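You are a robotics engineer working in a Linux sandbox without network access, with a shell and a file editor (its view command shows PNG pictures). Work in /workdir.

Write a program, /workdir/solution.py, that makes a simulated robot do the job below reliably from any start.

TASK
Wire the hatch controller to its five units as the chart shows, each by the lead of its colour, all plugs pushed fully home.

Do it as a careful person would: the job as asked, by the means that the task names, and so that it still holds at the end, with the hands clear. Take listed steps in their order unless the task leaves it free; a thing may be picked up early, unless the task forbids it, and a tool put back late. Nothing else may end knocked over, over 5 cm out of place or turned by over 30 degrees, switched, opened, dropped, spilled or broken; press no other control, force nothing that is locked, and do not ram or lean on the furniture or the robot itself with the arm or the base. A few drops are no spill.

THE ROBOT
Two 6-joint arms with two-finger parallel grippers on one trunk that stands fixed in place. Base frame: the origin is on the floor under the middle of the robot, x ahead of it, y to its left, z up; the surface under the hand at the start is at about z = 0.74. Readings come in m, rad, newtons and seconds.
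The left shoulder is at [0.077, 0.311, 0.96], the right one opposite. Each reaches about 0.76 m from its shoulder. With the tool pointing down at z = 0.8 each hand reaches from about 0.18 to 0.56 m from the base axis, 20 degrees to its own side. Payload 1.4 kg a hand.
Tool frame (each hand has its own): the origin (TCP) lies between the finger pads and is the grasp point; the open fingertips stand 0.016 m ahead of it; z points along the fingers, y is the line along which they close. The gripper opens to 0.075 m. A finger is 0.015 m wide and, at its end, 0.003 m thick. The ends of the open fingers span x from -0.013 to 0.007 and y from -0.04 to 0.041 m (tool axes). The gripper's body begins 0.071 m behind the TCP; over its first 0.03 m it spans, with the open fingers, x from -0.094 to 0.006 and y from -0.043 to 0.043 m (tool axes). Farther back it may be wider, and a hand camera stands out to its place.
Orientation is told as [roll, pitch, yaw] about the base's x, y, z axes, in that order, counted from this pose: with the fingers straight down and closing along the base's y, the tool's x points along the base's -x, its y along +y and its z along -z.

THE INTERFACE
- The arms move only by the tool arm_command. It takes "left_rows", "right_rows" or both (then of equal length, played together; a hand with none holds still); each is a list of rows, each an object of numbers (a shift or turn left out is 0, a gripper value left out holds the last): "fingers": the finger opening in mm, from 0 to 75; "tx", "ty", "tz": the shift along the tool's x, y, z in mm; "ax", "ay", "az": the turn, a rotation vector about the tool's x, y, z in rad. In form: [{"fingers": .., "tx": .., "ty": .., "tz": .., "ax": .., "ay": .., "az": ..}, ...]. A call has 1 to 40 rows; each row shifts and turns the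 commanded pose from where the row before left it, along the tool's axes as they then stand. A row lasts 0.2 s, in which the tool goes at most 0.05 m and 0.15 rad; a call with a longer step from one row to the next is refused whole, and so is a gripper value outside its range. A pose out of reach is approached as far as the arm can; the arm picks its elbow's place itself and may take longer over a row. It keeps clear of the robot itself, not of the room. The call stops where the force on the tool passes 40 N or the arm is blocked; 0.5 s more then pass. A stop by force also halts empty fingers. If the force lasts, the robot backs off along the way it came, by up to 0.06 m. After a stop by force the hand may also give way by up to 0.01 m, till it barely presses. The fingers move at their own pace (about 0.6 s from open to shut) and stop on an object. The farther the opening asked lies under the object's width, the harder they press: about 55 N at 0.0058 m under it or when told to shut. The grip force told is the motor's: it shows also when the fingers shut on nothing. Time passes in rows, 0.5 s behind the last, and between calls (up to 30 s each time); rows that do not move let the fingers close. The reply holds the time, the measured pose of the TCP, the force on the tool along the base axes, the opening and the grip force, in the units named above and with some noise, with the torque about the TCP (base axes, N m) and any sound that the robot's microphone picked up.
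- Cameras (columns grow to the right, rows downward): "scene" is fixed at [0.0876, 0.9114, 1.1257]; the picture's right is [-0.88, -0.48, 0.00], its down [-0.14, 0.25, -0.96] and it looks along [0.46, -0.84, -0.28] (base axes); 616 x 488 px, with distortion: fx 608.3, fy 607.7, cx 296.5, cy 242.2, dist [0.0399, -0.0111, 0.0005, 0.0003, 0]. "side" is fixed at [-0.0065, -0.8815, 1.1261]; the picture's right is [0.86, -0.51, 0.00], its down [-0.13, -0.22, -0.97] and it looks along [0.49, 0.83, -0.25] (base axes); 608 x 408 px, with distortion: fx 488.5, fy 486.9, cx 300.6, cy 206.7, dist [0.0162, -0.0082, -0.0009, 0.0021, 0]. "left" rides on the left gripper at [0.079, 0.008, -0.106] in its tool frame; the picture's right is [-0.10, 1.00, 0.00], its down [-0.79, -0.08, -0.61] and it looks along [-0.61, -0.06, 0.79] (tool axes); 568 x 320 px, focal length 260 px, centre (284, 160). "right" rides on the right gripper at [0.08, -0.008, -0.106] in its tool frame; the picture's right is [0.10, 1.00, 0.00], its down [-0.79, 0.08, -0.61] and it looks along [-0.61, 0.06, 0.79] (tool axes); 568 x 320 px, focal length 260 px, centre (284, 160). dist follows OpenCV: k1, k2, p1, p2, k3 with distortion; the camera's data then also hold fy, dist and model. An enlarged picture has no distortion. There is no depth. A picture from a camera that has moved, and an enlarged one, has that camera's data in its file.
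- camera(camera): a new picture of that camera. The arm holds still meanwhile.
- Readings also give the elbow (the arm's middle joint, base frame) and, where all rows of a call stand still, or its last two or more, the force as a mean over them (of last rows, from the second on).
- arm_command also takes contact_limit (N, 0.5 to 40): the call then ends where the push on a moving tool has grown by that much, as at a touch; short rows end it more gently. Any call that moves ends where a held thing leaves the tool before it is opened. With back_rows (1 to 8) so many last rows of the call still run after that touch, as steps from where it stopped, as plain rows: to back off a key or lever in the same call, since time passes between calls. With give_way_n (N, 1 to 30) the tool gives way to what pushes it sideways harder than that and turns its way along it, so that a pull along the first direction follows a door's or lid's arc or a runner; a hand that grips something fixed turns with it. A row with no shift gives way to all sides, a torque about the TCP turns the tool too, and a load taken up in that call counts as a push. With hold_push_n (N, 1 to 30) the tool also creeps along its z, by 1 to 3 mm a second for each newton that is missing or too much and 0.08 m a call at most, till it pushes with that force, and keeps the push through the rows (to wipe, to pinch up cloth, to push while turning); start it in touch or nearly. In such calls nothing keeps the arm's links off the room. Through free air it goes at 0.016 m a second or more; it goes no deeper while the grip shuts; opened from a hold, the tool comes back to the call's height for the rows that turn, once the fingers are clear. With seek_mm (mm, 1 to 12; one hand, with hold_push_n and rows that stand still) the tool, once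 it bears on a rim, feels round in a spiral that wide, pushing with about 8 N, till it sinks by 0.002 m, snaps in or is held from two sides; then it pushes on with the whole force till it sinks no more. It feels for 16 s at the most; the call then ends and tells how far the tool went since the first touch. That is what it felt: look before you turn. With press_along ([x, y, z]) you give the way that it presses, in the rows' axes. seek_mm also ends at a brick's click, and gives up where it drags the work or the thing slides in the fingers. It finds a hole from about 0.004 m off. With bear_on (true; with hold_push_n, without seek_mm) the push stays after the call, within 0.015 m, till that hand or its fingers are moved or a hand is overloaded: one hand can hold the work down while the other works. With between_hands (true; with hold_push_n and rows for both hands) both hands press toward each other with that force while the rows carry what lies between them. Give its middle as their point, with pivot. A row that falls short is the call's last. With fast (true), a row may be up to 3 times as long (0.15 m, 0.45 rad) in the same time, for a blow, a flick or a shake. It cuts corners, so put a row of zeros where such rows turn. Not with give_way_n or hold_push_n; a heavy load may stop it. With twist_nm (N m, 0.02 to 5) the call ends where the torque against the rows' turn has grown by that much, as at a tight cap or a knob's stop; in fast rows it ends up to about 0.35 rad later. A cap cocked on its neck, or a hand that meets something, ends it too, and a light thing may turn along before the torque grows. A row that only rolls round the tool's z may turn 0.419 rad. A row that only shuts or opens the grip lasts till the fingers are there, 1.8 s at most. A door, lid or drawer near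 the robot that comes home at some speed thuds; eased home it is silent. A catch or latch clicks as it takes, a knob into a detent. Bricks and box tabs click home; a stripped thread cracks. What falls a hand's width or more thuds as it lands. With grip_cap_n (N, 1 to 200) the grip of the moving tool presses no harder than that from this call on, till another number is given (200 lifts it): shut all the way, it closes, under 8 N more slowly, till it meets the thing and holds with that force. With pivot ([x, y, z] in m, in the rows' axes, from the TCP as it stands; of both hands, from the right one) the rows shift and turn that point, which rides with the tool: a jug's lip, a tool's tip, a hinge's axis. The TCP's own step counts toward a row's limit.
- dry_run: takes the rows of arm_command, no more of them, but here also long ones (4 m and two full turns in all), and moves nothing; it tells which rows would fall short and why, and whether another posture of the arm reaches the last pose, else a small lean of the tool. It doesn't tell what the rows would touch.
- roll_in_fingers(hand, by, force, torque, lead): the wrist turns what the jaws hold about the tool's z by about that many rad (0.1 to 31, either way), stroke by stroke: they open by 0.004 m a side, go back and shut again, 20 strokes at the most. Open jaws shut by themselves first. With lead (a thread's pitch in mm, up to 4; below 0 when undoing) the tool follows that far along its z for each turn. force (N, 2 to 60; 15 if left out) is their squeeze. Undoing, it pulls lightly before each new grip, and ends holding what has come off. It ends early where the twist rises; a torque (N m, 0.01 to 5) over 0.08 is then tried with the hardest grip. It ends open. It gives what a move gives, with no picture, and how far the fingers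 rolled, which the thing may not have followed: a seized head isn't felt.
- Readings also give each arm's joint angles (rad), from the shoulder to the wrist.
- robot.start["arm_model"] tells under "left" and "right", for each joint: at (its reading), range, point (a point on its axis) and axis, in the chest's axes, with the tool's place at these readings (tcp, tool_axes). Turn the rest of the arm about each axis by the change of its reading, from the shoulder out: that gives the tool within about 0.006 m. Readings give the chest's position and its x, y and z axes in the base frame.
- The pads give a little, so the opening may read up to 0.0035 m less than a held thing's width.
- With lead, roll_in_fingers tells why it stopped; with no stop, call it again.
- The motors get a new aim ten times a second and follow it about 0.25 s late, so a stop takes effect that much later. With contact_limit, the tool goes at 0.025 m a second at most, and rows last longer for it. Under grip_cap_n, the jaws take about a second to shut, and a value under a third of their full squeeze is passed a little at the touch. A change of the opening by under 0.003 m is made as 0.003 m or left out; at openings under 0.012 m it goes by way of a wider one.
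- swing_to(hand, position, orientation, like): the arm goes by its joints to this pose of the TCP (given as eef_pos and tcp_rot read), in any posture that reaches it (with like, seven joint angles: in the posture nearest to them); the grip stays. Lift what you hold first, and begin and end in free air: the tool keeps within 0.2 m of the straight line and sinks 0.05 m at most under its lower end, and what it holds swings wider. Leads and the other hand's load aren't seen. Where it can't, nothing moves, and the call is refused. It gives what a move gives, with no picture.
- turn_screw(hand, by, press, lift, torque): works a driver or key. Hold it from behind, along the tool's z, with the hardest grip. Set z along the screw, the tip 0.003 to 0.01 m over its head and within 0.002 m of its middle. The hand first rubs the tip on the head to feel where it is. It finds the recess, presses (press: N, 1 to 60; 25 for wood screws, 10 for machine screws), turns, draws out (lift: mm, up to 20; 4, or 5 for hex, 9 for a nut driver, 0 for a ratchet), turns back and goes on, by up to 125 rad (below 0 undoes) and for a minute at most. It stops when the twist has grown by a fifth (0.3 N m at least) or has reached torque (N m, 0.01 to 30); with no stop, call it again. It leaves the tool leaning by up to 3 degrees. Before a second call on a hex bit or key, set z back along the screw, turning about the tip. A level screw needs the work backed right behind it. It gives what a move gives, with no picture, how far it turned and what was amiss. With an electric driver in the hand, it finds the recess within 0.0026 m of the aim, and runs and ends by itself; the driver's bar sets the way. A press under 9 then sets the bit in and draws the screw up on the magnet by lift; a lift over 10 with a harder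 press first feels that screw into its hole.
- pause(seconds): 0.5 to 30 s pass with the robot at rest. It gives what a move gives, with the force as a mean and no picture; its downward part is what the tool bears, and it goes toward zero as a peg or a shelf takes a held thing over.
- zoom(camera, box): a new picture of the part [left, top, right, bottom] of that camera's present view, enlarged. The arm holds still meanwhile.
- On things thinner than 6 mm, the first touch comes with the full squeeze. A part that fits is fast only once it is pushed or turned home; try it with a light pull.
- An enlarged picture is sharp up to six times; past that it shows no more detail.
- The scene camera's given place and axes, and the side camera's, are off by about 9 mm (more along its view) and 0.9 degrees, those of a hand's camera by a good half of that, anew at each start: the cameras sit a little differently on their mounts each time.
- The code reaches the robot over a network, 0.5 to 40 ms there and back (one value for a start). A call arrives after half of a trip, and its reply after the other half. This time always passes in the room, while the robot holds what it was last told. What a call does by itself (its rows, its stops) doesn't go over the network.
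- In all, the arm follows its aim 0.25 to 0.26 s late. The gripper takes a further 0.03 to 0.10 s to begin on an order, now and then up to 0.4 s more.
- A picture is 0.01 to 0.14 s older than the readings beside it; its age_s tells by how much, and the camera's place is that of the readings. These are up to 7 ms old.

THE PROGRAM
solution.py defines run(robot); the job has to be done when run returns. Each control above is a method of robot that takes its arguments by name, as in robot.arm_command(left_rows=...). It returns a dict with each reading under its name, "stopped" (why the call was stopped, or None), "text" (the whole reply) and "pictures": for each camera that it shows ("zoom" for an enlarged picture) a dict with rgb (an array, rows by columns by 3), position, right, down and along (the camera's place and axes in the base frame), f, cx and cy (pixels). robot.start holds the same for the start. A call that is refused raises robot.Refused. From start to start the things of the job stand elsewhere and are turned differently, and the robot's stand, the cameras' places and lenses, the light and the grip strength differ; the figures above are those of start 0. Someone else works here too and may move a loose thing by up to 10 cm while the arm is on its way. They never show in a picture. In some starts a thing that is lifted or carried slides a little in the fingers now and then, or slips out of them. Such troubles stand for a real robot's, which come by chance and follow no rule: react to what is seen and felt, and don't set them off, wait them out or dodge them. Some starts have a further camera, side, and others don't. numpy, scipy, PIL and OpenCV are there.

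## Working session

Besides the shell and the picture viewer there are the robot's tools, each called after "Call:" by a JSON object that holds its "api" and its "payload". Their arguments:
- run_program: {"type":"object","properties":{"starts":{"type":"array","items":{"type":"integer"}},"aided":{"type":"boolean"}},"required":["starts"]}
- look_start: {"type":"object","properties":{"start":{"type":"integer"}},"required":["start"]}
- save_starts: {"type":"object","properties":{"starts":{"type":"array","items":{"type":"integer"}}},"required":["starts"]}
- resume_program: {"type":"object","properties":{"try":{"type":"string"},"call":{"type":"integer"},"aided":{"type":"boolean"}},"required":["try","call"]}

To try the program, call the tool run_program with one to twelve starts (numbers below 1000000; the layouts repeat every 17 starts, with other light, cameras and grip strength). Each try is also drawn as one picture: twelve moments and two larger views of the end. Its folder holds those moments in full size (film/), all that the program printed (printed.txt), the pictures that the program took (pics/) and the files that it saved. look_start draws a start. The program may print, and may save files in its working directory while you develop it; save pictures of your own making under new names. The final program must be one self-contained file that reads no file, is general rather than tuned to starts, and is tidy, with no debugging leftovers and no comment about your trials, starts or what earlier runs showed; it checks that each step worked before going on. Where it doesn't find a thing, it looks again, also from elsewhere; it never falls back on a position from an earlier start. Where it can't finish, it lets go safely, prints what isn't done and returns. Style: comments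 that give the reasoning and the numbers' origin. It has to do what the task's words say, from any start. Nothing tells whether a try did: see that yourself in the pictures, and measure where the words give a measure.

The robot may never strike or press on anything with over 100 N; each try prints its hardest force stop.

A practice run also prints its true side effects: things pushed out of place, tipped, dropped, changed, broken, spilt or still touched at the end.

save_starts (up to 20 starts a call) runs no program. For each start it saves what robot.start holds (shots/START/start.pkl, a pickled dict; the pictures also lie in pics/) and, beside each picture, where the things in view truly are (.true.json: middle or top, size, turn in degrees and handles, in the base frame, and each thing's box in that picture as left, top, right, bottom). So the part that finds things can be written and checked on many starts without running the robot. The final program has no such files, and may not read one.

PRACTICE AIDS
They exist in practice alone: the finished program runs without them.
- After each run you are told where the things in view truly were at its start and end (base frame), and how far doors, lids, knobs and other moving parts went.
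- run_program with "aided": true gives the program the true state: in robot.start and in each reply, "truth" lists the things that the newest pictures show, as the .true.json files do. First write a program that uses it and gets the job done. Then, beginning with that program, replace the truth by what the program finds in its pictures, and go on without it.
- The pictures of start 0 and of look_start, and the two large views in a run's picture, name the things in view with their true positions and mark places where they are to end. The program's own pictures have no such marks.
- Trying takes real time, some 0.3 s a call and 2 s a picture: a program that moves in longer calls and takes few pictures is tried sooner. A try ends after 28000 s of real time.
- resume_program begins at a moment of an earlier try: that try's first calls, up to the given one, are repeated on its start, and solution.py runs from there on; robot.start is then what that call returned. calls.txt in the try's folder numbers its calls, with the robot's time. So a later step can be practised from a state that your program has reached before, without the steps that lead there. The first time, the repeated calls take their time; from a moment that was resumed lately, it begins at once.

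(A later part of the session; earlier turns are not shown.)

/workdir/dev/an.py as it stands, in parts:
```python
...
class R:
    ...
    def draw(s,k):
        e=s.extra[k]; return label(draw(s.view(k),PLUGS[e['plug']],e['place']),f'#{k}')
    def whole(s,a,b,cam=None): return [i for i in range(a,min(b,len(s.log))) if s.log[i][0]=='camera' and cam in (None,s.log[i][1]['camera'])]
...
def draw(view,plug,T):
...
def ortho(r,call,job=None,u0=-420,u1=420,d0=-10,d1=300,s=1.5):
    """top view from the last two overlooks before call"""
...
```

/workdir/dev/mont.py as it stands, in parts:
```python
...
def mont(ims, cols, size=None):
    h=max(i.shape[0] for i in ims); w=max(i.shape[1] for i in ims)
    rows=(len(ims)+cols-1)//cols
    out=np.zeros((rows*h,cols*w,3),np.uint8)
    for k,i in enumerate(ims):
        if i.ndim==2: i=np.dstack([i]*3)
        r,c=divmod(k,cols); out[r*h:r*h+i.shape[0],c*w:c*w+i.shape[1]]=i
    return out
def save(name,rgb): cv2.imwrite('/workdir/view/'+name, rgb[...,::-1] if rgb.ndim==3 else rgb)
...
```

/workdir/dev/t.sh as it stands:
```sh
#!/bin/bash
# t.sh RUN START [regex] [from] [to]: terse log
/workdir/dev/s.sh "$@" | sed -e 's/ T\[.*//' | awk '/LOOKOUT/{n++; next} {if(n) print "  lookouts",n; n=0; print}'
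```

Call:
{"api": "run_program", "payload": {"starts": [102,103,104,105,106,107,108,109,110,111,112,113]}}

```text
start 102: the program ran to its end; ended at 648 s after 847 calls; force stops 0; side effects: none; picture: runs/023_start102/film.png
truly, at the start (base frame, m): red lead middle [0.741, -0.307, 0.743]; red plug middle [0.621, -0.303, 0.746], turned 119.0 degrees; red plug middle [0.65, -0.356, 0.746], turned 119.0 degrees; green lead middle [0.275, -0.258, 0.742]; green plug middle [0.371, -0.203, 0.746], turned -75.0 degrees; green plug middle [0.386, -0.26, 0.746], turned -75.0 degrees; white lead middle [0.287, 0.197, 0.742]; white plug middle [0.376, 0.253, 0.746], turned -75.0 degrees; white plug middle [0.395, 0.197, 0.746], turned -74.0 degrees; yellow lead middle [0.736, 0.397, 0.743]; yellow plug middle [0.633, 0.437, 0.747], turned 84.0 degrees; yellow plug middle [0.627, 0.378, 0.747], turned 84.0 degrees; blue lead middle [0.299, 0.0, 0.742]; blue plug middle [0.399, 0.035, 0.745], turned -84.0 degrees; blue plug middle [0.407, -0.023, 0.745], turned -87.0 degrees
truly, at the end (base frame, m): red lead middle [0.379, 0.129, 0.755]; red plug middle [0.49, 0.076, 0.778], turned -90.0 degrees; red plug middle [0.489, 0.149, 0.777], turned -88.0 degrees; green lead middle [0.381, 0.127, 0.754]; green plug middle [0.492, 0.222, 0.778], turned -90.0 degrees; green plug middle [0.492, 0.038, 0.778], turned -90.0 degrees; white lead middle [0.39, 0.151, 0.753]; white plug middle [0.49, 0.3, 0.778], turned -90.0 degrees; white plug middle [0.49, 0.0, 0.778], turned -90.0 degrees; yellow lead middle [0.382, -0.116, 0.753]; yellow plug middle [0.491, -0.18, 0.778], turned -90.0 degrees; yellow plug middle [0.491, -0.076, 0.778], turned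 -90.0 degrees; blue lead middle [0.387, -0.167, 0.752]; blue plug middle [0.489, -0.038, 0.777], turned -90.0 degrees; blue plug middle [0.489, -0.295, 0.778], turned -90.0 degrees

start 103: the program ran to its end; ended at 688 s after 902 calls; force stops 0; side effects: none; picture: runs/023_start103/film.png
truly, at the start (base frame, m): red lead middle [0.698, -0.294, 0.743]; red plug middle [0.588, -0.293, 0.746], turned 105.0 degrees; red plug middle [0.604, -0.351, 0.746], turned 105.0 degrees; green lead middle [0.218, -0.071, 0.74]; green plug middle [0.326, -0.049, 0.746], turned -94.0 degrees; green plug middle [0.323, -0.108, 0.746], turned -94.0 degrees; white lead middle [0.307, 0.417, 0.743]; white plug middle [0.414, 0.44, 0.746], turned -94.0 degrees; white plug middle [0.41, 0.38, 0.746], turned -94.0 degrees; yellow lead middle [0.742, 0.451, 0.743]; yellow plug middle [0.637, 0.457, 0.747], turned 96.0 degrees; yellow plug middle [0.643, 0.397, 0.747], turned 96.0 degrees; blue lead middle [0.282, 0.171, 0.742]; blue plug middle [0.388, 0.195, 0.745], turned -94.0 degrees; blue plug middle [0.385, 0.135, 0.745], turned -94.0 degrees
truly, at the end (base frame, m): red lead middle [0.331, 0.205, 0.756]; red plug middle [0.44, 0.176, 0.778], turned -90.0 degrees; red plug middle [0.44, 0.25, 0.778], turned -90.0 degrees; green lead middle [0.33, 0.231, 0.753]; green plug middle [0.442, 0.322, 0.778], turned -90.0 degrees; green plug middle [0.442, 0.138, 0.778], turned -90.0 degrees; white lead middle [0.34, 0.252, 0.753]; white plug middle [0.44, 0.4, 0.778], turned -90.0 degrees; white plug middle [0.44, 0.1, 0.778], turned -90.0 degrees; yellow lead middle [0.332, -0.028, 0.755]; yellow plug middle [0.441, -0.08, 0.778], turned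 -90.0 degrees; yellow plug middle [0.441, 0.024, 0.777], turned -90.0 degrees; blue lead middle [0.336, -0.065, 0.753]; blue plug middle [0.439, 0.062, 0.778], turned -90.0 degrees; blue plug middle [0.439, -0.195, 0.778], turned -90.0 degrees

start 104: the program ran to its end; ended at 705 s after 946 calls; force stops 0; side effects: none; picture: runs/023_start104/film.png
truly, at the start (base frame, m): red lead middle [0.728, -0.451, 0.743]; red plug middle [0.632, -0.399, 0.746], turned 77.0 degrees; red plug middle [0.619, -0.457, 0.746], turned 77.0 degrees; green lead middle [0.156, -0.27, 0.712]; green plug middle [0.244, -0.209, 0.747], turned -75.0 degrees; green plug middle [0.26, -0.27, 0.746], turned -76.0 degrees; white lead middle [0.293, 0.246, 0.743]; white plug middle [0.401, 0.232, 0.746], turned -113.0 degrees; white plug middle [0.378, 0.177, 0.746], turned -113.0 degrees; yellow lead middle [0.55, 0.412, 0.743]; yellow plug middle [0.442, 0.387, 0.747], turned 119.0 degrees; yellow plug middle [0.471, 0.334, 0.747], turned 119.0 degrees; blue lead middle [0.245, -0.071, 0.742]; blue plug middle [0.351, -0.046, 0.745], turned -93.0 degrees; blue plug middle [0.348, -0.106, 0.745], turned -93.0 degrees; wiring chart middle [0.648, 0.031, 0.873], turned -92.0 degrees
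truly, at the end (base frame, m): red lead middle [0.331, 0.055, 0.756]; red plug middle [0.44, 0.026, 0.778], turned -90.0 degrees; red plug middle [0.44, 0.1, 0.778], turned -90.0 degrees; green lead middle [0.332, 0.076, 0.754]; green plug middle [0.442, 0.172, 0.778], turned -90.0 degrees; green plug middle [0.442, -0.012, 0.778], turned -90.0 degrees; white lead middle [0.34, 0.096, 0.753]; white plug middle [0.44, 0.25, 0.778], turned -90.0 degrees; white plug middle [0.44, -0.05, 0.778], turned -90.0 degrees; yellow lead middle [0.332, -0.162, 0.755]; yellow plug middle [0.441, -0.23, 0.778], turned -90.0 degrees; yellow plug middle [0.441, -0.126, 0.777], turned -90.0 degrees; blue lead middle [0.336, -0.21, 0.753]; blue plug middle [0.439, -0.088, 0.778], turned -90.0 degrees; blue plug middle [0.44, -0.345, 0.778], turned -90.0 degrees

start 105: the program ran to its end; ended at 705 s after 919 calls; force stops 0; side effects: none; picture: runs/023_start105/film.png
truly, at the start (base frame, m): red lead middle [0.504, -0.538, 0.743]; red plug middle [0.438, -0.451, 0.746], turned 54.0 degrees; red plug middle [0.402, -0.499, 0.746], turned 54.0 degrees; green lead middle [0.28, -0.229, 0.742]; green plug middle [0.361, -0.153, 0.746], turned -62.0 degrees; green plug middle [0.389, -0.206, 0.746], turned -62.0 degrees; white lead middle [0.275, 0.243, 0.743]; white plug middle [0.378, 0.21, 0.746], turned -124.0 degrees; white plug middle [0.345, 0.16, 0.746], turned -124.0 degrees; yellow lead middle [0.625, 0.382, 0.743]; yellow plug middle [0.522, 0.424, 0.747], turned 83.0 degrees; yellow plug middle [0.515, 0.365, 0.747], turned 83.0 degrees; blue lead middle [0.296, 0.043, 0.742]; blue plug middle [0.404, 0.06, 0.745], turned -97.0 degrees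; blue plug middle [0.397, 0.0, 0.745], turned -97.0 degrees; wiring chart middle [0.662, -0.053, 0.873], turned -89.0 degrees
truly, at the end (base frame, m): red lead middle [0.334, 0.065, 0.757]; red plug middle [0.44, 0.026, 0.778], turned -90.0 degrees; red plug middle [0.44, 0.1, 0.778], turned -90.0 degrees; green lead middle [0.331, 0.075, 0.754]; green plug middle [0.442, 0.172, 0.778], turned -90.0 degrees; green plug middle [0.442, -0.012, 0.778], turned -90.0 degrees; white lead middle [0.339, 0.099, 0.753]; white plug middle [0.44, 0.25, 0.778], turned -90.0 degrees; white plug middle [0.44, -0.05, 0.778], turned -90.0 degrees; yellow lead middle [0.332, -0.176, 0.755]; yellow plug middle [0.441, -0.23, 0.778], turned -90.0 degrees; yellow plug middle [0.441, -0.126, 0.778], turned -90.0 degrees; blue lead middle [0.336, -0.214, 0.752]; blue plug middle [0.439, -0.088, 0.778], turned -90.0 degrees; blue plug middle [0.439, -0.345, 0.778], turned -90.0 degrees

start 106: the program ran to its end; ended at 647 s after 814 calls; force stops 0; side effects: none; picture: runs/023_start106/film.png
truly, at the start (base frame, m): red lead middle [0.658, -0.345, 0.743]; red plug middle [0.553, -0.375, 0.746], turned 122.0 degrees; red plug middle [0.585, -0.425, 0.746], turned 122.0 degrees; green lead middle [0.246, -0.225, 0.735]; green plug middle [0.351, -0.194, 0.746], turned -89.0 degrees; green plug middle [0.352, -0.252, 0.746], turned -89.0 degrees; white lead middle [0.227, 0.273, 0.731]; white plug middle [0.334, 0.257, 0.746], turned -114.0 degrees; white plug middle [0.31, 0.204, 0.747], turned -113.0 degrees; yellow lead middle [0.726, 0.426, 0.743]; yellow plug middle [0.623, 0.385, 0.747], turned 127.0 degrees; yellow plug middle [0.659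, 0.338, 0.747], turned 127.0 degrees; blue lead middle [0.315, -0.002, 0.742]; blue plug middle [0.423, -0.02, 0.745], turned -115.0 degrees; blue plug middle [0.397, -0.074, 0.745], turned -115.0 degrees; wiring chart middle [0.709, 0.049, 0.873], turned -93.0 degrees
truly, at the end (base frame, m): red lead middle [0.382, 0.11, 0.757]; red plug middle [0.49, 0.076, 0.778], turned -90.0 degrees; red plug middle [0.49, 0.15, 0.778], turned -90.0 degrees; green lead middle [0.381, 0.122, 0.755]; green plug middle [0.492, 0.222, 0.778], turned -90.0 degrees; green plug middle [0.492, 0.038, 0.778], turned -90.0 degrees; white lead middle [0.389, 0.149, 0.753]; white plug middle [0.49, 0.3, 0.778], turned -89.0 degrees; white plug middle [0.49, 0.0, 0.778], turned -90.0 degrees; yellow lead middle [0.382, -0.109, 0.755]; yellow plug middle [0.491, -0.18, 0.778], turned -90.0 degrees; yellow plug middle [0.491, -0.076, 0.778], turned -90.0 degrees; blue lead middle [0.386, -0.161, 0.752]; blue plug middle [0.489, -0.038, 0.778], turned -90.0 degrees; blue plug middle [0.489, -0.295, 0.778], turned -90.0 degrees

start 107: the program ran to its end; ended at 696 s after 926 calls; force stops 0; side effects: none; picture: runs/023_start107/film.png
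truly, at the start (base frame, m): red lead middle [0.697, -0.483, 0.743]; red plug middle [0.633, -0.395, 0.746], turned 52.0 degrees; red plug middle [0.596, -0.442, 0.746], turned 52.0 degrees; green lead middle [0.274, -0.297, 0.742]; green plug middle [0.376, -0.252, 0.746], turned -82.0 degrees; green plug middle [0.385, -0.312, 0.746], turned -82.0 degrees; white lead middle [0.279, 0.227, 0.743]; white plug middle [0.367, 0.294, 0.746], turned -69.0 degrees; white plug middle [0.388, 0.238, 0.746], turned -69.0 degrees; yellow lead middle [0.497, 0.47, 0.743]; yellow plug middle [0.392, 0.434, 0.747], turned 124.0 degrees; yellow plug middle [0.426, 0.385, 0.747], turned 124.0 degrees; blue lead middle [0.296, 0.106, 0.744]; blue plug middle [0.398, 0.125, 0.745], turned -95.0 degrees; blue plug middle [0.401, 0.066, 0.745], turned -91.0 degrees; wiring chart middle [0.662, -0.035, 0.873], turned -91.0 degrees
truly, at the end (base frame, m): red lead middle [0.333, 0.114, 0.757]; red plug middle [0.44, 0.076, 0.778], turned -90.0 degrees; red plug middle [0.44, 0.15, 0.778], turned -89.0 degrees; green lead middle [0.331, 0.118, 0.754]; green plug middle [0.442, 0.222, 0.778], turned -90.0 degrees; green plug middle [0.442, 0.038, 0.778], turned -90.0 degrees; white lead middle [0.339, 0.145, 0.753]; white plug middle [0.44, 0.3, 0.778], turned -89.0 degrees; white plug middle [0.44, 0.0, 0.778], turned -90.0 degrees; yellow lead middle [0.345, -0.081, 0.759]; yellow plug middle [0.441, -0.18, 0.778], turned -90.0 degrees; yellow plug middle [0.441, -0.076, 0.778], turned -90.0 degrees; blue lead middle [0.331, -0.171, 0.753]; blue plug middle [0.439, -0.038, 0.778], turned -90.0 degrees; blue plug middle [0.439, -0.295, 0.778], turned -90.0 degrees

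start 108: the program ran to its end; ended at 565 s after 739 calls; force stops 0; side effects: none; picture: runs/023_start108/film.png
truly, at the start (base frame, m): red lead middle [0.707, -0.451, 0.743]; red plug middle [0.612, -0.397, 0.746], turned 76.0 degrees; red plug middle [0.597, -0.455, 0.746], turned 76.0 degrees; green lead middle [0.286, -0.223, 0.742]; green plug middle [0.376, -0.158, 0.746], turned -69.0 degrees; green plug middle [0.397, -0.214, 0.746], turned -69.0 degrees; white lead middle [0.299, 0.284, 0.743]; white plug middle [0.407, 0.301, 0.746], turned -97.0 degrees; white plug middle [0.4, 0.242, 0.746], turned -97.0 degrees; yellow lead middle [0.734, 0.459, 0.743]; yellow plug middle [0.623, 0.467, 0.747], turned 102.0 degrees; yellow plug middle [0.636, 0.408, 0.747], turned 102.0 degrees; blue lead middle [0.314, -0.076, 0.742]; blue plug middle [0.401, -0.039, 0.745], turned -60.0 degrees; blue plug middle [0.431, -0.091, 0.745], turned -60.0 degrees
truly, at the end (base frame, m): red lead middle [0.382, 0.09, 0.756]; red plug middle [0.49, 0.076, 0.778], turned -90.0 degrees; red plug middle [0.49, 0.15, 0.778], turned -90.0 degrees; green lead middle [0.379, 0.125, 0.754]; green plug middle [0.492, 0.222, 0.778], turned -90.0 degrees; green plug middle [0.492, 0.038, 0.778], turned -90.0 degrees; white lead middle [0.39, 0.149, 0.753]; white plug middle [0.49, 0.3, 0.778], turned -89.0 degrees; white plug middle [0.49, 0.0, 0.778], turned -90.0 degrees; yellow lead middle [0.391, -0.1, 0.758]; yellow plug middle [0.491, -0.18, 0.778], turned -90.0 degrees; yellow plug middle [0.491, -0.076, 0.778], turned -90.0 degrees; blue lead middle [0.398, -0.126, 0.756]; blue plug middle [0.489, -0.038, 0.778], turned -90.0 degrees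; blue plug middle [0.489, -0.295, 0.778], turned -91.0 degrees

start 109: the program ran to its end; ended at 655 s after 887 calls; force stops 0; side effects: none; picture: runs/023_start109/film.png
truly, at the start (base frame, m): red lead middle [0.708, -0.474, 0.743]; red plug middle [0.632, -0.395, 0.746], turned 60.0 degrees; red plug middle [0.602, -0.447, 0.746], turned 60.0 degrees; green lead middle [0.294, -0.176, 0.742]; green plug middle [0.396, -0.129, 0.746], turned -81.0 degrees; green plug middle [0.405, -0.188, 0.746], turned -81.0 degrees; white lead middle [0.278, 0.303, 0.743]; white plug middle [0.385, 0.321, 0.746], turned -96.0 degrees; white plug middle [0.379, 0.261, 0.746], turned -96.0 degrees; yellow lead middle [0.747, 0.363, 0.743]; yellow plug middle [0.664, 0.353, 0.747], turned 85.0 degrees; yellow plug middle [0.659, 0.293, 0.747], turned 85.0 degrees; blue lead middle [0.264, 0.017, 0.742]; blue plug middle [0.372, 0.008, 0.745], turned -111.0 degrees; blue plug middle [0.351, -0.049, 0.745], turned -111.0 degrees; wiring chart middle [0.664, 0.028, 0.873], turned -94.0 degrees
truly, at the end (base frame, m): red lead middle [0.329, 0.105, 0.756]; red plug middle [0.44, 0.076, 0.778], turned -90.0 degrees; red plug middle [0.44, 0.15, 0.778], turned -90.0 degrees; green lead middle [0.33, 0.127, 0.754]; green plug middle [0.442, 0.222, 0.778], turned -90.0 degrees; green plug middle [0.442, 0.038, 0.778], turned -90.0 degrees; white lead middle [0.34, 0.152, 0.753]; white plug middle [0.44, 0.3, 0.778], turned -90.0 degrees; white plug middle [0.44, 0.0, 0.778], turned -90.0 degrees; yellow lead middle [0.334, -0.149, 0.754]; yellow plug middle [0.441, -0.18, 0.778], turned -90.0 degrees; yellow plug middle [0.441, -0.076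, 0.778], turned -90.0 degrees; blue lead middle [0.336, -0.165, 0.753]; blue plug middle [0.439, -0.038, 0.778], turned -90.0 degrees; blue plug middle [0.439, -0.295, 0.778], turned -90.0 degrees

start 110: the program ran to its end; ended at 649 s after 832 calls; force stops 0; side effects: none; picture: runs/023_start110/film.png
truly, at the start (base frame, m): red lead middle [0.734, -0.316, 0.743]; red plug middle [0.625, -0.319, 0.746], turned 108.0 degrees; red plug middle [0.643, -0.376, 0.746], turned 108.0 degrees; green lead middle [0.221, -0.184, 0.741]; green plug middle [0.329, -0.16, 0.746], turned -93.0 degrees; green plug middle [0.326, -0.219, 0.746], turned -93.0 degrees; white lead middle [0.289, 0.19, 0.743]; white plug middle [0.375, 0.19, 0.746], turned -73.0 degrees; white plug middle [0.392, 0.133, 0.746], turned -73.0 degrees; yellow lead middle [0.53, 0.457, 0.743]; yellow plug middle [0.442, 0.49, 0.747], turned 55.0 degrees; yellow plug middle [0.407, 0.441, 0.747], turned 55.0 degrees; blue lead middle [0.233, 0.033, 0.742]; blue plug middle [0.339, 0.057, 0.745], turned -93.0 degrees; blue plug middle [0.336, -0.002, 0.745], turned -93.0 degrees; wiring chart middle [0.642, 0.082, 0.873], turned -90.0 degrees
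truly, at the end (base frame, m): red lead middle [0.33, 0.152, 0.757]; red plug middle [0.44, 0.126, 0.778], turned -90.0 degrees; red plug middle [0.44, 0.2, 0.778], turned -90.0 degrees; green lead middle [0.33, 0.18, 0.754]; green plug middle [0.442, 0.272, 0.778], turned -90.0 degrees; green plug middle [0.442, 0.088, 0.778], turned -90.0 degrees; white lead middle [0.338, 0.209, 0.753]; white plug middle [0.44, 0.35, 0.778], turned -89.0 degrees; white plug middle [0.44, 0.05, 0.778], turned -90.0 degrees; yellow lead middle [0.321, -0.092, 0.755]; yellow plug middle [0.441, -0.13, 0.778], turned -90.0 degrees; yellow plug middle [0.441, -0.026, 0.778], turned -90.0 degrees; blue lead middle [0.335, -0.11, 0.753]; blue plug middle [0.439, 0.012, 0.778], turned -90.0 degrees; blue plug middle [0.439, -0.245, 0.778], turned -90.0 degrees

start 111: the program ran to its end; ended at 916 s after 1118 calls; force stops 0; side effects: none; picture: runs/023_start111/film.png
truly, at the start (base frame, m): red lead middle [0.641, -0.381, 0.743]; red plug middle [0.546, -0.326, 0.746], turned 76.0 degrees; red plug middle [0.531, -0.384, 0.746], turned 76.0 degrees; green lead middle [0.304, -0.195, 0.742]; green plug middle [0.411, -0.162, 0.746], turned -88.0 degrees; green plug middle [0.412, -0.221, 0.746], turned -88.0 degrees; white lead middle [0.281, 0.35, 0.743]; white plug middle [0.388, 0.332, 0.746], turned -115.0 degrees; white plug middle [0.363, 0.278, 0.746], turned -115.0 degrees; yellow lead middle [0.741, 0.422, 0.743]; yellow plug middle [0.634, 0.451, 0.747], turned 91.0 degrees; yellow plug middle [0.635, 0.391, 0.747], turned 91.0 degrees; blue lead middle [0.295, 0.098, 0.742]; blue plug middle [0.4, 0.067, 0.745], turned -122.0 degrees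; blue plug middle [0.368, 0.016, 0.745], turned -122.0 degrees
truly, at the end (base frame, m): red lead middle [0.366, 0.149, 0.763]; red plug middle [0.44, 0.176, 0.778], turned -89.0 degrees; red plug middle [0.44, 0.25, 0.778], turned -90.0 degrees; green lead middle [0.332, 0.268, 0.761]; green plug middle [0.442, 0.322, 0.778], turned -90.0 degrees; green plug middle [0.441, 0.138, 0.778], turned -90.0 degrees; white lead middle [0.339, 0.248, 0.753]; white plug middle [0.44, 0.4, 0.778], turned -90.0 degrees; white plug middle [0.44, 0.1, 0.778], turned -91.0 degrees; yellow lead middle [0.394, 0.023, 0.757]; yellow plug middle [0.441, -0.08, 0.778], turned -90.0 degrees; yellow plug middle [0.441, 0.024, 0.778], turned -90.0 degrees; blue lead middle [0.362, -0.056, 0.756]; blue plug middle [0.439, 0.062, 0.778], turned -90.0 degrees; blue plug middle [0.439, -0.195, 0.778], turned -90.0 degrees

start 112: the program ran to its end; ended at 693 s after 892 calls; force stops 0; side effects: none; picture: runs/023_start112/film.png
truly, at the start (base frame, m): red lead middle [0.688, -0.248, 0.743]; red plug middle [0.574, -0.211, 0.746], turned 102.0 degrees; red plug middle [0.586, -0.269, 0.746], turned 101.0 degrees; green lead middle [0.27, -0.187, 0.742]; green plug middle [0.381, -0.179, 0.746], turned -102.0 degrees; green plug middle [0.369, -0.237, 0.746], turned -102.0 degrees; white lead middle [0.295, 0.379, 0.743]; white plug middle [0.401, 0.353, 0.746], turned -120.0 degrees; white plug middle [0.372, 0.301, 0.746], turned -120.0 degrees; yellow lead middle [0.619, 0.459, 0.743]; yellow plug middle [0.51, 0.479, 0.747], turned 95.0 degrees; yellow plug middle [0.515, 0.419, 0.747], turned 95.0 degrees; blue lead middle [0.297, 0.008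, 0.742]; blue plug middle [0.403, -0.013, 0.745], turned -117.0 degrees; blue plug middle [0.376, -0.066, 0.745], turned -117.0 degrees; wiring chart middle [0.666, 0.048, 0.873], turned -90.0 degrees
truly, at the end (base frame, m): red lead middle [0.329, 0.18, 0.755]; red plug middle [0.44, 0.126, 0.778], turned -89.0 degrees; red plug middle [0.44, 0.2, 0.778], turned -90.0 degrees; green lead middle [0.331, 0.174, 0.754]; green plug middle [0.442, 0.272, 0.778], turned -90.0 degrees; green plug middle [0.442, 0.088, 0.778], turned -90.0 degrees; white lead middle [0.339, 0.198, 0.753]; white plug middle [0.44, 0.35, 0.777], turned -89.0 degrees; white plug middle [0.44, 0.05, 0.778], turned -90.0 degrees; yellow lead middle [0.34, -0.02, 0.763]; yellow plug middle [0.441, -0.13, 0.778], turned -90.0 degrees; yellow plug middle [0.441, -0.026, 0.778], turned -90.0 degrees; blue lead middle [0.335, -0.118, 0.753]; blue plug middle [0.439, 0.012, 0.778], turned -90.0 degrees; blue plug middle [0.44, -0.245, 0.778], turned -90.0 degrees

start 113: the program ran to its end; ended at 687 s after 857 calls; force stops 0; side effects: none; picture: runs/023_start113/film.png
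truly, at the start (base frame, m): red lead middle [0.559, -0.415, 0.743]; red plug middle [0.451, -0.402, 0.746], turned 99.0 degrees; red plug middle [0.46, -0.461, 0.746], turned 99.0 degrees; green lead middle [0.15, -0.187, 0.714]; green plug middle [0.249, -0.147, 0.747], turned -86.0 degrees; green plug middle [0.254, -0.208, 0.746], turned -86.0 degrees; white lead middle [0.301, 0.16, 0.743]; white plug middle [0.409, 0.189, 0.746], turned -90.0 degrees; white plug middle [0.405, 0.126, 0.746], turned -93.0 degrees; yellow lead middle [0.719, 0.285, 0.743]; yellow plug middle [0.63, 0.351, 0.747], turned 69.0 degrees; yellow plug middle [0.608, 0.295, 0.747], turned 69.0 degrees; blue lead middle [0.296, -0.033, 0.742]; blue plug middle [0.403, -0.018, 0.745], turned -97.0 degrees; blue plug middle [0.392, -0.076, 0.745], turned -99.0 degrees; wiring chart middle [0.672, -0.093, 0.873], turned -88.0 degrees
truly, at the end (base frame, m): red lead middle [0.332, 0.107, 0.758]; red plug middle [0.44, 0.076, 0.779], turned -91.0 degrees; red plug middle [0.44, 0.15, 0.778], turned -89.0 degrees; green lead middle [0.332, 0.114, 0.754]; green plug middle [0.442, 0.222, 0.778], turned -90.0 degrees; green plug middle [0.442, 0.038, 0.778], turned -90.0 degrees; white lead middle [0.34, 0.145, 0.753]; white plug middle [0.44, 0.3, 0.778], turned -89.0 degrees; white plug middle [0.44, 0.0, 0.778], turned -90.0 degrees; yellow lead middle [0.332, -0.111, 0.755]; yellow plug middle [0.441, -0.18, 0.777], turned -90.0 degrees; yellow plug middle [0.441, -0.076, 0.778], turned -90.0 degrees; blue lead middle [0.336, -0.164, 0.752]; blue plug middle [0.439, -0.038, 0.778], turned -90.0 degrees; blue plug middle [0.439, -0.295, 0.778], turned -90.0 degrees
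```

```bash
cd /workdir; cat > dev/sum.sh <<'EOF'
#!/bin/bash
# sum.sh RUN: troubles per start
for d in /workdir/runs/$(printf %03d $1)_*; do echo "== $(basename $d) snaps $(grep -c 'push .*snap' $d/out.txt)"; grep -E 'Trying anew|NOSNAP|RESEAT|PUTBACK|NOTE|Done|Not done|Error|Abort' -B1 $d/out.txt | awk '/Trying anew/{print p" "$0; next} /NOSNAP|RESEAT|PUTBACK|NOTE|Not done|Error|Abort/{print} {p=$1}' | cut -c1-170; done
EOF
chmod +x dev/sum.sh; dev/sum.sh 23; grep -E "MOTOR" runs/023_start102/out.txt runs/022_start34/out.txt| cut -c1-170; grep -A1 "enter MOTOR" runs/023_start102/out.txt runs/022_start34/out.txt | grep push
```

```text
== 023_start102 snaps 10
 241   147 NOTE ['stopped in row 9 (left hand): the arm was blocked; the commanded pose is now the measured one'] 
 495   334 NOTE ['stopped in row 10 (right hand): the arm was blocked; the commanded pose is now the measured one'] 
== 023_start103 snaps 10
 334   228 NOTE ['stopped in row 10 (left hand): the arm was blocked; the commanded pose is now the measured one'] 
774 Trying anew: the fingers get no clean hold of the red plug.
== 023_start104 snaps 10
 291   188 NOTE ['stopped in row 10 (left hand): the arm was blocked; the commanded pose is now the measured one'] 
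661 Trying anew: a pose is out of reach.
682 Trying anew: a pose is out of reach.
== 023_start105 snaps 10
 340   224 NOTE ['stopped in row 10 (left hand): the arm was blocked; the commanded pose is now the measured one'] 
 590   410 NOTE ['stopped in row 10 (right hand): the arm was blocked; the commanded pose is now the measured one'] 
== 023_start106 snaps 10
 213   148 NOTE ['stopped in row 10 (left hand): the arm was blocked; the commanded pose is now the measured one'] 
 328   229 NOTE ['stopped in row 10 (left hand): the arm was blocked; the commanded pose is now the measured one'] 
 435   308 NOTE ['stopped in row 10 (right hand): the arm was blocked; the commanded pose is now the measured one'] 
== 023_start107 snaps 10
 238   148 NOTE ['stopped in row 9 (left hand): the arm was blocked; the commanded pose is now the measured one'] 
== 023_start108 snaps 10
 163   111 NOTE ['stopped in row 10 (left hand): the arm was blocked; the commanded pose is now the measured one'] 
 378   261 NOTE ['stopped in row 10 (right hand): the arm was blocked; the commanded pose is now the measured one'] 
647 Trying anew: a pose is out of reach.
== 023_start109 snaps 10
 290   182 NOTE ['stopped in row 10 (left hand): the arm was blocked; the commanded pose is now the measured one'] 
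 540   358 NOTE ['stopped in row 10 (right hand): the arm was blocked; the commanded pose is now the measured one'] 
813 Trying anew: the fingers get no clean hold of the red plug.
== 023_start110 snaps 10
 445   301 NOTE ['stopped in row 10 (right hand): the arm was blocked; the commanded pose is now the measured one'] 
== 023_start111 snaps 11
 302   211 NOSNAP 24 -3.55  
 303   213 NOTE ['stopped in row 9 (left hand): the arm was blocked; the commanded pose is now the measured one'] 
 623   492 NOTE ['heard: pop'] 
644 Trying anew: the fingers get no clean hold of the red plug.
 839   668 RESEAT port 4 1.13 
 851   683 NOSNAP 24 0.69  
 852   685 NOTE ['stopped in row 9 (left hand): the arm was blocked; the commanded pose is now the measured one'] 
 856   687 NOSNAP 28 0.87  
 857   690 NOTE ['stopped in row 9 (left hand): the arm was blocked; the commanded pose is now the measured one'] 
 861   691 NOSNAP 32 0.89  
 870   700 RESEAT SCREEN 3.24 
 882   714 NOSNAP 24 0.24  
 883   716 NOTE ['stopped in row 9 (right hand): the arm was blocked; the commanded pose is now the measured one'] 
 887   718 NOSNAP 28 0.08  
 888   720 NOTE ['stopped in row 9 (right hand): the arm was blocked; the commanded pose is now the measured one'] 
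 892   722 NOSNAP 32 -0.05  
935 Trying anew: the fingers get no clean hold of the yellow plug.
1056   863 RESEAT port 4 2.94 
1066   875 NOSNAP 24 -1.29  
1067   878 NOTE ['stopped in row 9 (left hand): the arm was blocked; the commanded pose is now the measured one'] 
1071   879 NOSNAP 28 -1.35  
1072   882 NOTE ['stopped in row 9 (left hand): the arm was blocked; the commanded pose is now the measured one'] 
1076   883 NOSNAP 32 -1.33  
== 023_start112 snaps 10
 169   115 NOTE ['stopped in row 10 (left hand): the arm was blocked; the commanded pose is now the measured one'] 
501 Trying anew: the fingers get no clean hold of the yellow plug.
630 Trying anew: the fingers get no clean hold of the red plug.
 839   647 RESEAT SCREEN 3.38 
 849   659 NOSNAP 24 0.13  
 850   662 NOTE ['stopped in row 9 (right hand): the arm was blocked; the commanded pose is now the measured one'] 
 854   663 NOSNAP 28 0.12  
 855   666 NOTE ['stopped in row 9 (right hand): the arm was blocked; the commanded pose is now the measured one'] 
 859   667 NOSNAP 32 0.12  
== 023_start113 snaps 10
 170   120 NOTE ['stopped in row 9 (left hand): the arm was blocked; the commanded pose is now the measured one'] 
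 483   358 NOTE ['stopped in row 10 (right hand): the arm was blocked; the commanded pose is now the measured one'] 
runs/023_start102/out.txt: 719   537 PLUG MOTOR red left (d79 u7 68°) F35 b16 skew-24 
runs/023_start102/out.txt: 753   570    enter MOTOR [0. 0.] [-2.84 -0.61  0.01] [ 1.34 -1.29 -0.71] [ 4.65 -1.25 -0.71]  
runs/023_start102/out.txt: 760   578    seated MOTOR [-0.22 -0.14 -0.04  0.03 -0.73  1.75] 1.00 110 #91
runs/023_start102/out.txt: 833   635    seated MOTOR [-0.28 -0.13 -0.01 -0.1  -0.37  1.59] 1.00 117 #104
runs/022_start34/out.txt: 755   547 PLUG MOTOR red left (d93 u10 78°) F35 b16 skew-24 
runs/022_start34/out.txt: 789   578    enter MOTOR [0. 0.] [-2.51 -1.18  0.47] [2.43 0.05 0.01] [5.53 0.15 0.12]  
runs/022_start34/out.txt: 798   586    seated MOTOR [ 0.39 -0.02 -0.08 -0.06  1.22 -0.45] 0.92 96 #93
runs/022_start34/out.txt: 867   638    seated MOTOR [ 0.28  0.   -0.14 -0.04  0.64 -0.52] 0.93 104 #105
runs/023_start102/out.txt- 754   574    push 24 0.00 snap 
```

```bash
cd /workdir; cat dev/s.sh; grep -c blocked runs/022*/out.txt | cut -d: -f2 | xargs; sed -i "s/grep -E 'Trying anew/grep -v 'was blocked' \$d\/out.txt | grep -E 'Trying anew/; s/-B1 \$d\/out.txt/-B1/" dev/sum.sh; dev/t.sh 23 111 'FOUND|PLUG|SHIFT|anew|close|hold|gaps|down|width|enter|seated|RESEAT|NOTE|PUTBACK' 470 840 | cut -c1-150; dev/t.sh 23 112 'FOUND|PLUG|SHIFT|anew|gaps|down|width|enter|seated SCR|RESEAT|NOTE|PUTBACK' 480 900 | cut -c1-150
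```

```text
#!/bin/bash
# s.sh RUN START [extra regex] [from call] [to call]
f=$(ls -d /workdir/runs/$(printf %03d $1)_start$2)/out.txt
awk -v a=${4:-0} -v b=${5:-99999} '{if ($1+0>0) n=$1+0; if (n>=a && n<=b) print}' $f | grep -E "SHIFT|PUTBACK|PLUG|FOUND|LOOKOUT|NOSNAP|Abort|ROLL|Trying|NOTE|real|Error|line |Not done|Done${3:+|$3}" | grep -v "NOTE \['stopped" | sed -e 's/; the commanded pose is now the measured one//; s/Trying anew: /  ! /; s/  */ /g; s/ r0.5//' | uniq -c | sed -e 's/^ *1 //' | cut -c1-200
2 2 2 2 4 3 2 2 6 4 1 2
 470 348 close yellow 1.00 127 [-1.59 -3.08 3.82 -1.26 -1.44 -0.09] #46
 470 348 hold F35 b16 {14: 0.0, 16: 0.0, 19: 0.0, 22: 0.0} 
 474 350 close yellow 1.00 117 [-1.64 0.46 0.74 -1.24 0.63 0.17] #47
 474 350 gaps 39.00 27.00 
 475 352 down [ 0.72 -0.92 1.78] 
 477 354 width -0.90 
 496 370 enter SCREEN [0. 0.] [-3.5 -1.22 0.7 ] [ 2.36 -0.21 0.11] [ 8.03 -0.42 -0.1 ] 
 503 377 seated SCREEN [-0.64 0.23 -0.52 -0.95 0.77 0.12] 1.00 126 #49
 517 383 FOUND yellow (d153 u-230 117°)0.97 
 517 383 PLUG port 5 yellow left (d153 u-230 117°) F35 b16 skew-12 
 522 390 close yellow 0.99 133 [ 4.77 3.82 0.16 -5.14 -1.75 0.86] #51
 522 390 hold F31 b16 skew-12 {14: 0.07, 16: 0.11, 19: 0.17, 22: 0.23} 
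 526 392 close yellow 1.00 123 [-0.24 -0.14 0.49 -5.03 0.64 -0.01] #52
 526 392 gaps 39.00 7.00 
 527 394 down [-0.79 0.03 0.71] 
 529 396 width -1.00 
 548 413 enter port 5 [0. 0.] [-5.02 0.74 0.26] [ 3.76 -0.03 -0.2 ] [ 8.94 -0.23 -0.33] 
 555 419 seated port 5 [ 0.42 0.14 -0.28 -0.62 0.13 0.21] 1.00 129 #54
 570 425 FOUND red (d-75 u483 164°)1.00 (d-89 u425 164°)0.98 
 570 425 SHIFT red right (d-75 u483 164°) -> (d120 u20 130°) 0.311 B10 b14 
 574 431 close red 1.00 101 [-3.76 -1.7 -2.83 -0.14 0.64 -0.2 ] #57
 574 431 hold B10 b14 {5: 0.0, 9: 0.0, 14: 0.0, 19: 0.0, 23: 0.0} 
 577 433 close red 1.00 93 [ 0.46 0. 0.1 0.1 0.21 -0.02] #58
 577 433 gaps 39.00 39.00 
 578 435 down [ 1. -0.44 0.29] 
 580 437 width -1.40 
 606 469 FOUND red (d119 u462 -108°)1.00 (d112 u12 105°)0.99 
 606 469 SHIFT red left (d112 u12 105°) -> (d90 u-144 59°) 0.014 B10 b14 
 610 475 close red 0.79 81 [-2.92 0.27 -2.57 0.57 1.44 -0.71] #62
 610 475 hold B10 b19 {5: 0.49, 9: 0.29, 14: 0.1, 19: 0.0, 23: 0.0} 
 614 478 close red 0.81 82 [ 1.31 0.88 -0.31 0.48 4.42 0.13] #65
 614 478 gaps 31.00 21.00 
 615 482 down [-1.26 -0.55 0.52] 
 617 484 width -1.40 
 623 492 NOTE ['heard: pop'] 
 639 499 FOUND red (d52 u-61 78°)0.70 (d107 u331 -96°)1.00 
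 639 499 SHIFT red left (d52 u-61 78°) -> (d90 u-144 59°) 0.013 F10 b14 
 644 507 close red 0.65 81 [ 3.35 0.54 1.59 -0.28 3.71 -16.85] #70
 ! the fingers get no clean hold of the red plug.
 659 514 FOUND red (d55 u-67 63°)1.00 (d107 u330 -96°)1.00 
 659 514 SHIFT red left (d55 u-67 63°) -> (d90 u-144 59°) 0.017 F20 b14 
 664 521 close red 0.83 99 [-0.94 -0.06 0.8 -0.03 1.84 0.27] #74
 664 521 hold F20 b5 {5: 0.71, 9: 0.72, 14: 0.61, 19: 0.46, 23: 0.37} 
 668 523 close red 0.80 87 [-1.28 -0.17 1.1 0.25 3.84 -0.42] #76
 668 523 gaps 1.00 1.00 
 669 526 down [ 0.11 -0.48 2.3 ] 
 671 529 down [-0.64 -0.75 1.99] 
 673 531 width -1.40 
 695 543 FOUND red (d88 u-131 88°)1.00 (d107 u290 -93°)0.86 
 695 543 PLUG MOTOR red left (d88 u-131 88°) F35 b16 skew-12 
 700 550 close red 0.70 75 [ 2.53 0.31 -0.09 0.15 0.1 -0.44] #80
 700 550 hold F35 b16 skew-12 {14: 0.05, 16: 0.02, 19: 0.0, 22: 0.0} 
 704 552 close red 1.00 100 [-0.04 0.06 0.58 -0.17 -0.98 0.38] #82
 704 552 gaps 37.00 15.00 
 705 554 down [0.39 0.59 0.87] 
 707 556 width -1.40 
 726 572 enter MOTOR [0. 0.] [-2.26 1.01 -0.63] [ 2.59 -0.14 -0.24] [ 5.96 -0.14 -0.36] 
 733 578 seated MOTOR [-0.15 0.04 -0.3 -0.03 0.96 -0.47] 1.00 105 #84
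 747 583 FOUND red (d111 u194 -89°)1.00 
 747 583 PLUG port 1 red left (d111 u194 -89°) F35 b16 
 751 588 close red 1.00 107 [ 2.78 -0.16 1.53 0.18 -2.32 -0.65] #86
 751 588 hold F35 b16 {14: 0.0, 16: 0.0, 19: 0.0, 22: 0.0} 
 755 590 close red 1.00 93 [-0.79 0.23 0.91 0.17 0.33 0.15] #87
 755 590 gaps 39.00 23.00 
 756 592 down [ 0.45 -1.18 1.1 ] 
 758 594 width -1.80 
 777 610 enter port 1 [0. 0.] [-3.29 0.09 0.57] [ 2.35 -0.13 -0.32] [ 5.64 -0.17 -0.36] 
 784 617 seated port 1 [ 0.21 -0.01 -0.09 -0.04 0.25 0.17] 1.00 107 #89
 791 625 seated port 4 [-1.22 0.67 -0.2 0.48 -0.9 -9.88] 1.00 145 #90
 792 625 seated LAMP [ 0.45 0.41 0.19 0.04 0.21 -0.13] 0.53 82 #91
 793 625 seated port 3 [ 0.54 0.24 0.18 0.18 -0.44 -0.67] 1.00 131 #92
 794 625 seated SENSOR [ 0.09 0.56 0.09 -0.02 0.52 0.12] 1.00 145 #93
 795 625 seated port 2 [ 0.22 0.23 0. 0.01 -0.22 0.21] 1.00 126 #94
 796 625 seated port 5 [0. 0. 0. 0. 0. 0.] 0.00 0 #95
 797 625 seated MOTOR [ 0.34 0.6 -0.07 -0.12 0.76 -0.03] 1.00 135 #96
 798 625 seated port 1 [ 0.65 0.33 0.01 0.1 -0.22 -0.05] 1.00 132 #97
 805 633 seated READER [ 1.33 -0.08 0.2 1.42 0.31 0.01] 1.00 124 #98
 806 633 seated SCREEN [-2.29 1.36 0.59 -0.18 2.06 -7.19] 1.00 158 #99
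 813 640 seated port 4 [-0.35 -0.2 0.12 -0.81 -4.21 -5.19] 0.78 128 #100
 814 640 seated port 5 [0. 0. 0. 0. 0. 0.] 0.00 0 #101
 821 646 seated SCREEN [-3.43 0.82 0.24 -1.12 3.7 -4.29] 0.94 177 #102
 828 654 seated port 4 [-2.49 1.69 0.13 0.81 -0.92 -1.78] 0.22 31 #103
 829 654 seated port 5 [0. 0. 0. 0. 0. 0.] 0.00 0 #104
 836 663 seated SCREEN [-2.36 1.06 -0.16 0.2 -0.47 -5.97] 0.96 85 #105
 839 668 RESEAT port 4 1.13 
 481 353 seated SCREEN [ 0.52 0.08 -0.34 -0.4 0.26 0.04] 1.00 122 #51
 496 359 FOUND yellow (d139 u-236 110°)1.00 
 496 359 PLUG port 5 yellow left (d139 u-236 110°) F35 b16 skew-12 
 ! the fingers get no clean hold of the yellow plug.
 516 376 FOUND yellow (d145 u-246 113°)1.00 
 516 376 SHIFT yellow left (d145 u-246 113°) -> (d90 u80 20°) 0.013 F10 b14 
 525 386 gaps 39.00 39.00 
 526 388 down [ 0.11 1.23 -1.14] 
 528 390 width -1.10 
 549 406 FOUND yellow (d90 u82 22°)0.84 
 549 406 PLUG port 5 yellow right (d90 u82 22°) F35 b16 
 557 412 gaps 35.00 39.00 
 558 414 down [-0.92 -0.25 -0.58] 
 560 416 width -0.80 
 579 429 enter port 5 [0. 0.] [-3.27 -0.4 -0.07] [3.28 0.32 0.1 ] [ 8.03 -0.02 -0.01] 
  lookouts 3
 626 460 FOUND red (d-129 u322 -167°)1.00 (d-117 u264 -167°)1.00 
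 626 460 SHIFT red right (d-129 u322 -167°) -> (d120 u-54 130°) 0.273 B20 b14 
 ! the fingers get no clean hold of the red plug.
  lookouts 3
 668 490 FOUND red (d-130 u320 -167°)1.00 (d-118 u264 -167°)1.00 
 668 490 SHIFT red right (d-130 u320 -167°) -> (d120 u-54 130°) 0.289 B20 b14 skew12 
 675 498 gaps 39.00 39.00 
 676 500 down [ 2.95 -0.82 -0.71] 
 678 502 width -1.70 
 703 534 FOUND red (d117 u-52 97°)0.87 (d136 u298 -49°)0.98 
 703 534 PLUG MOTOR red left (d117 u-52 97°) F35 b16 skew-36 
 712 542 gaps 19.00 39.00 
 713 545 down [1.45 1.15 0.98] 
 715 546 width -1.40 
 734 561 enter MOTOR [0. 0.] [-3.86 -0.79 -0.54] [ 2.06 -0.14 -0.12] [ 4.72 -0.13 -0.22] 
 755 573 FOUND red (d177 u174 -77°)1.00 
 755 573 PLUG port 1 red left (d177 u174 -77°) F35 b16 
 763 579 gaps 1.00 39.00 
 764 582 down [-0.4 -1.49 1.04] 
 766 583 width -1.40 
 785 599 enter port 1 [0. 0.] [-2.39 0.36 -0.41] [ 2.42 -0.17 -0.12] [ 5.31 -0.14 -0.22] 
 813 621 seated SCREEN [-3.07 0.98 0.01 0.07 1.87 -8.02] 1.00 151 #91
 829 635 seated SCREEN [-3.61 0.83 0.31 -0.81 3.03 -6.21] 1.00 174 #95
 836 642 seated SCREEN [-2.47 0.89 -0.26 0.21 -1.84 -6.2 ] 1.00 95 #96
 839 647 RESEAT SCREEN 3.38 
 844 654 down [-0.31 -0.33 -0.47] 
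 846 656 width -0.80 
 849 659 NOSNAP 24 0.13 
 854 663 NOSNAP 28 0.12 
 859 667 NOSNAP 32 0.12 
 865 670 seated SCREEN [ 0.54 -0.13 -0.17 1.86 1.21 -0.28] 1.00 127 #97
 888 688 seated SCREEN [ 0.45 -0.12 -0.25 2.06 0.17 -0.22] 0.99 153 #106
Done: all ten plugs are seen to be home.
real 951 cpu 60
```

```bash
cd /workdir; dev/py <<'EOF'
r=R(23,111); s=R(23,112)
ims=[ortho(r,c,u0=-350,u1=500,d1=270) for c in (570,606,639)]+[ortho(s,c,u0=-350,u1=500,d1=270) for c in (703,755)]
a=mont(ims,3)
b=mont([r.draw(62),r.draw(65),r.draw(76)]+[s.draw(k) for k,e in enumerate(s.extra) if e['kind']=='close' and 755<e['call']<765]+[s.im(s.whole(790,830,'right')[0])],3)
save('a.png',mont([a],1)); save('b.png',b)
EOF
```

```text
(no output)
```

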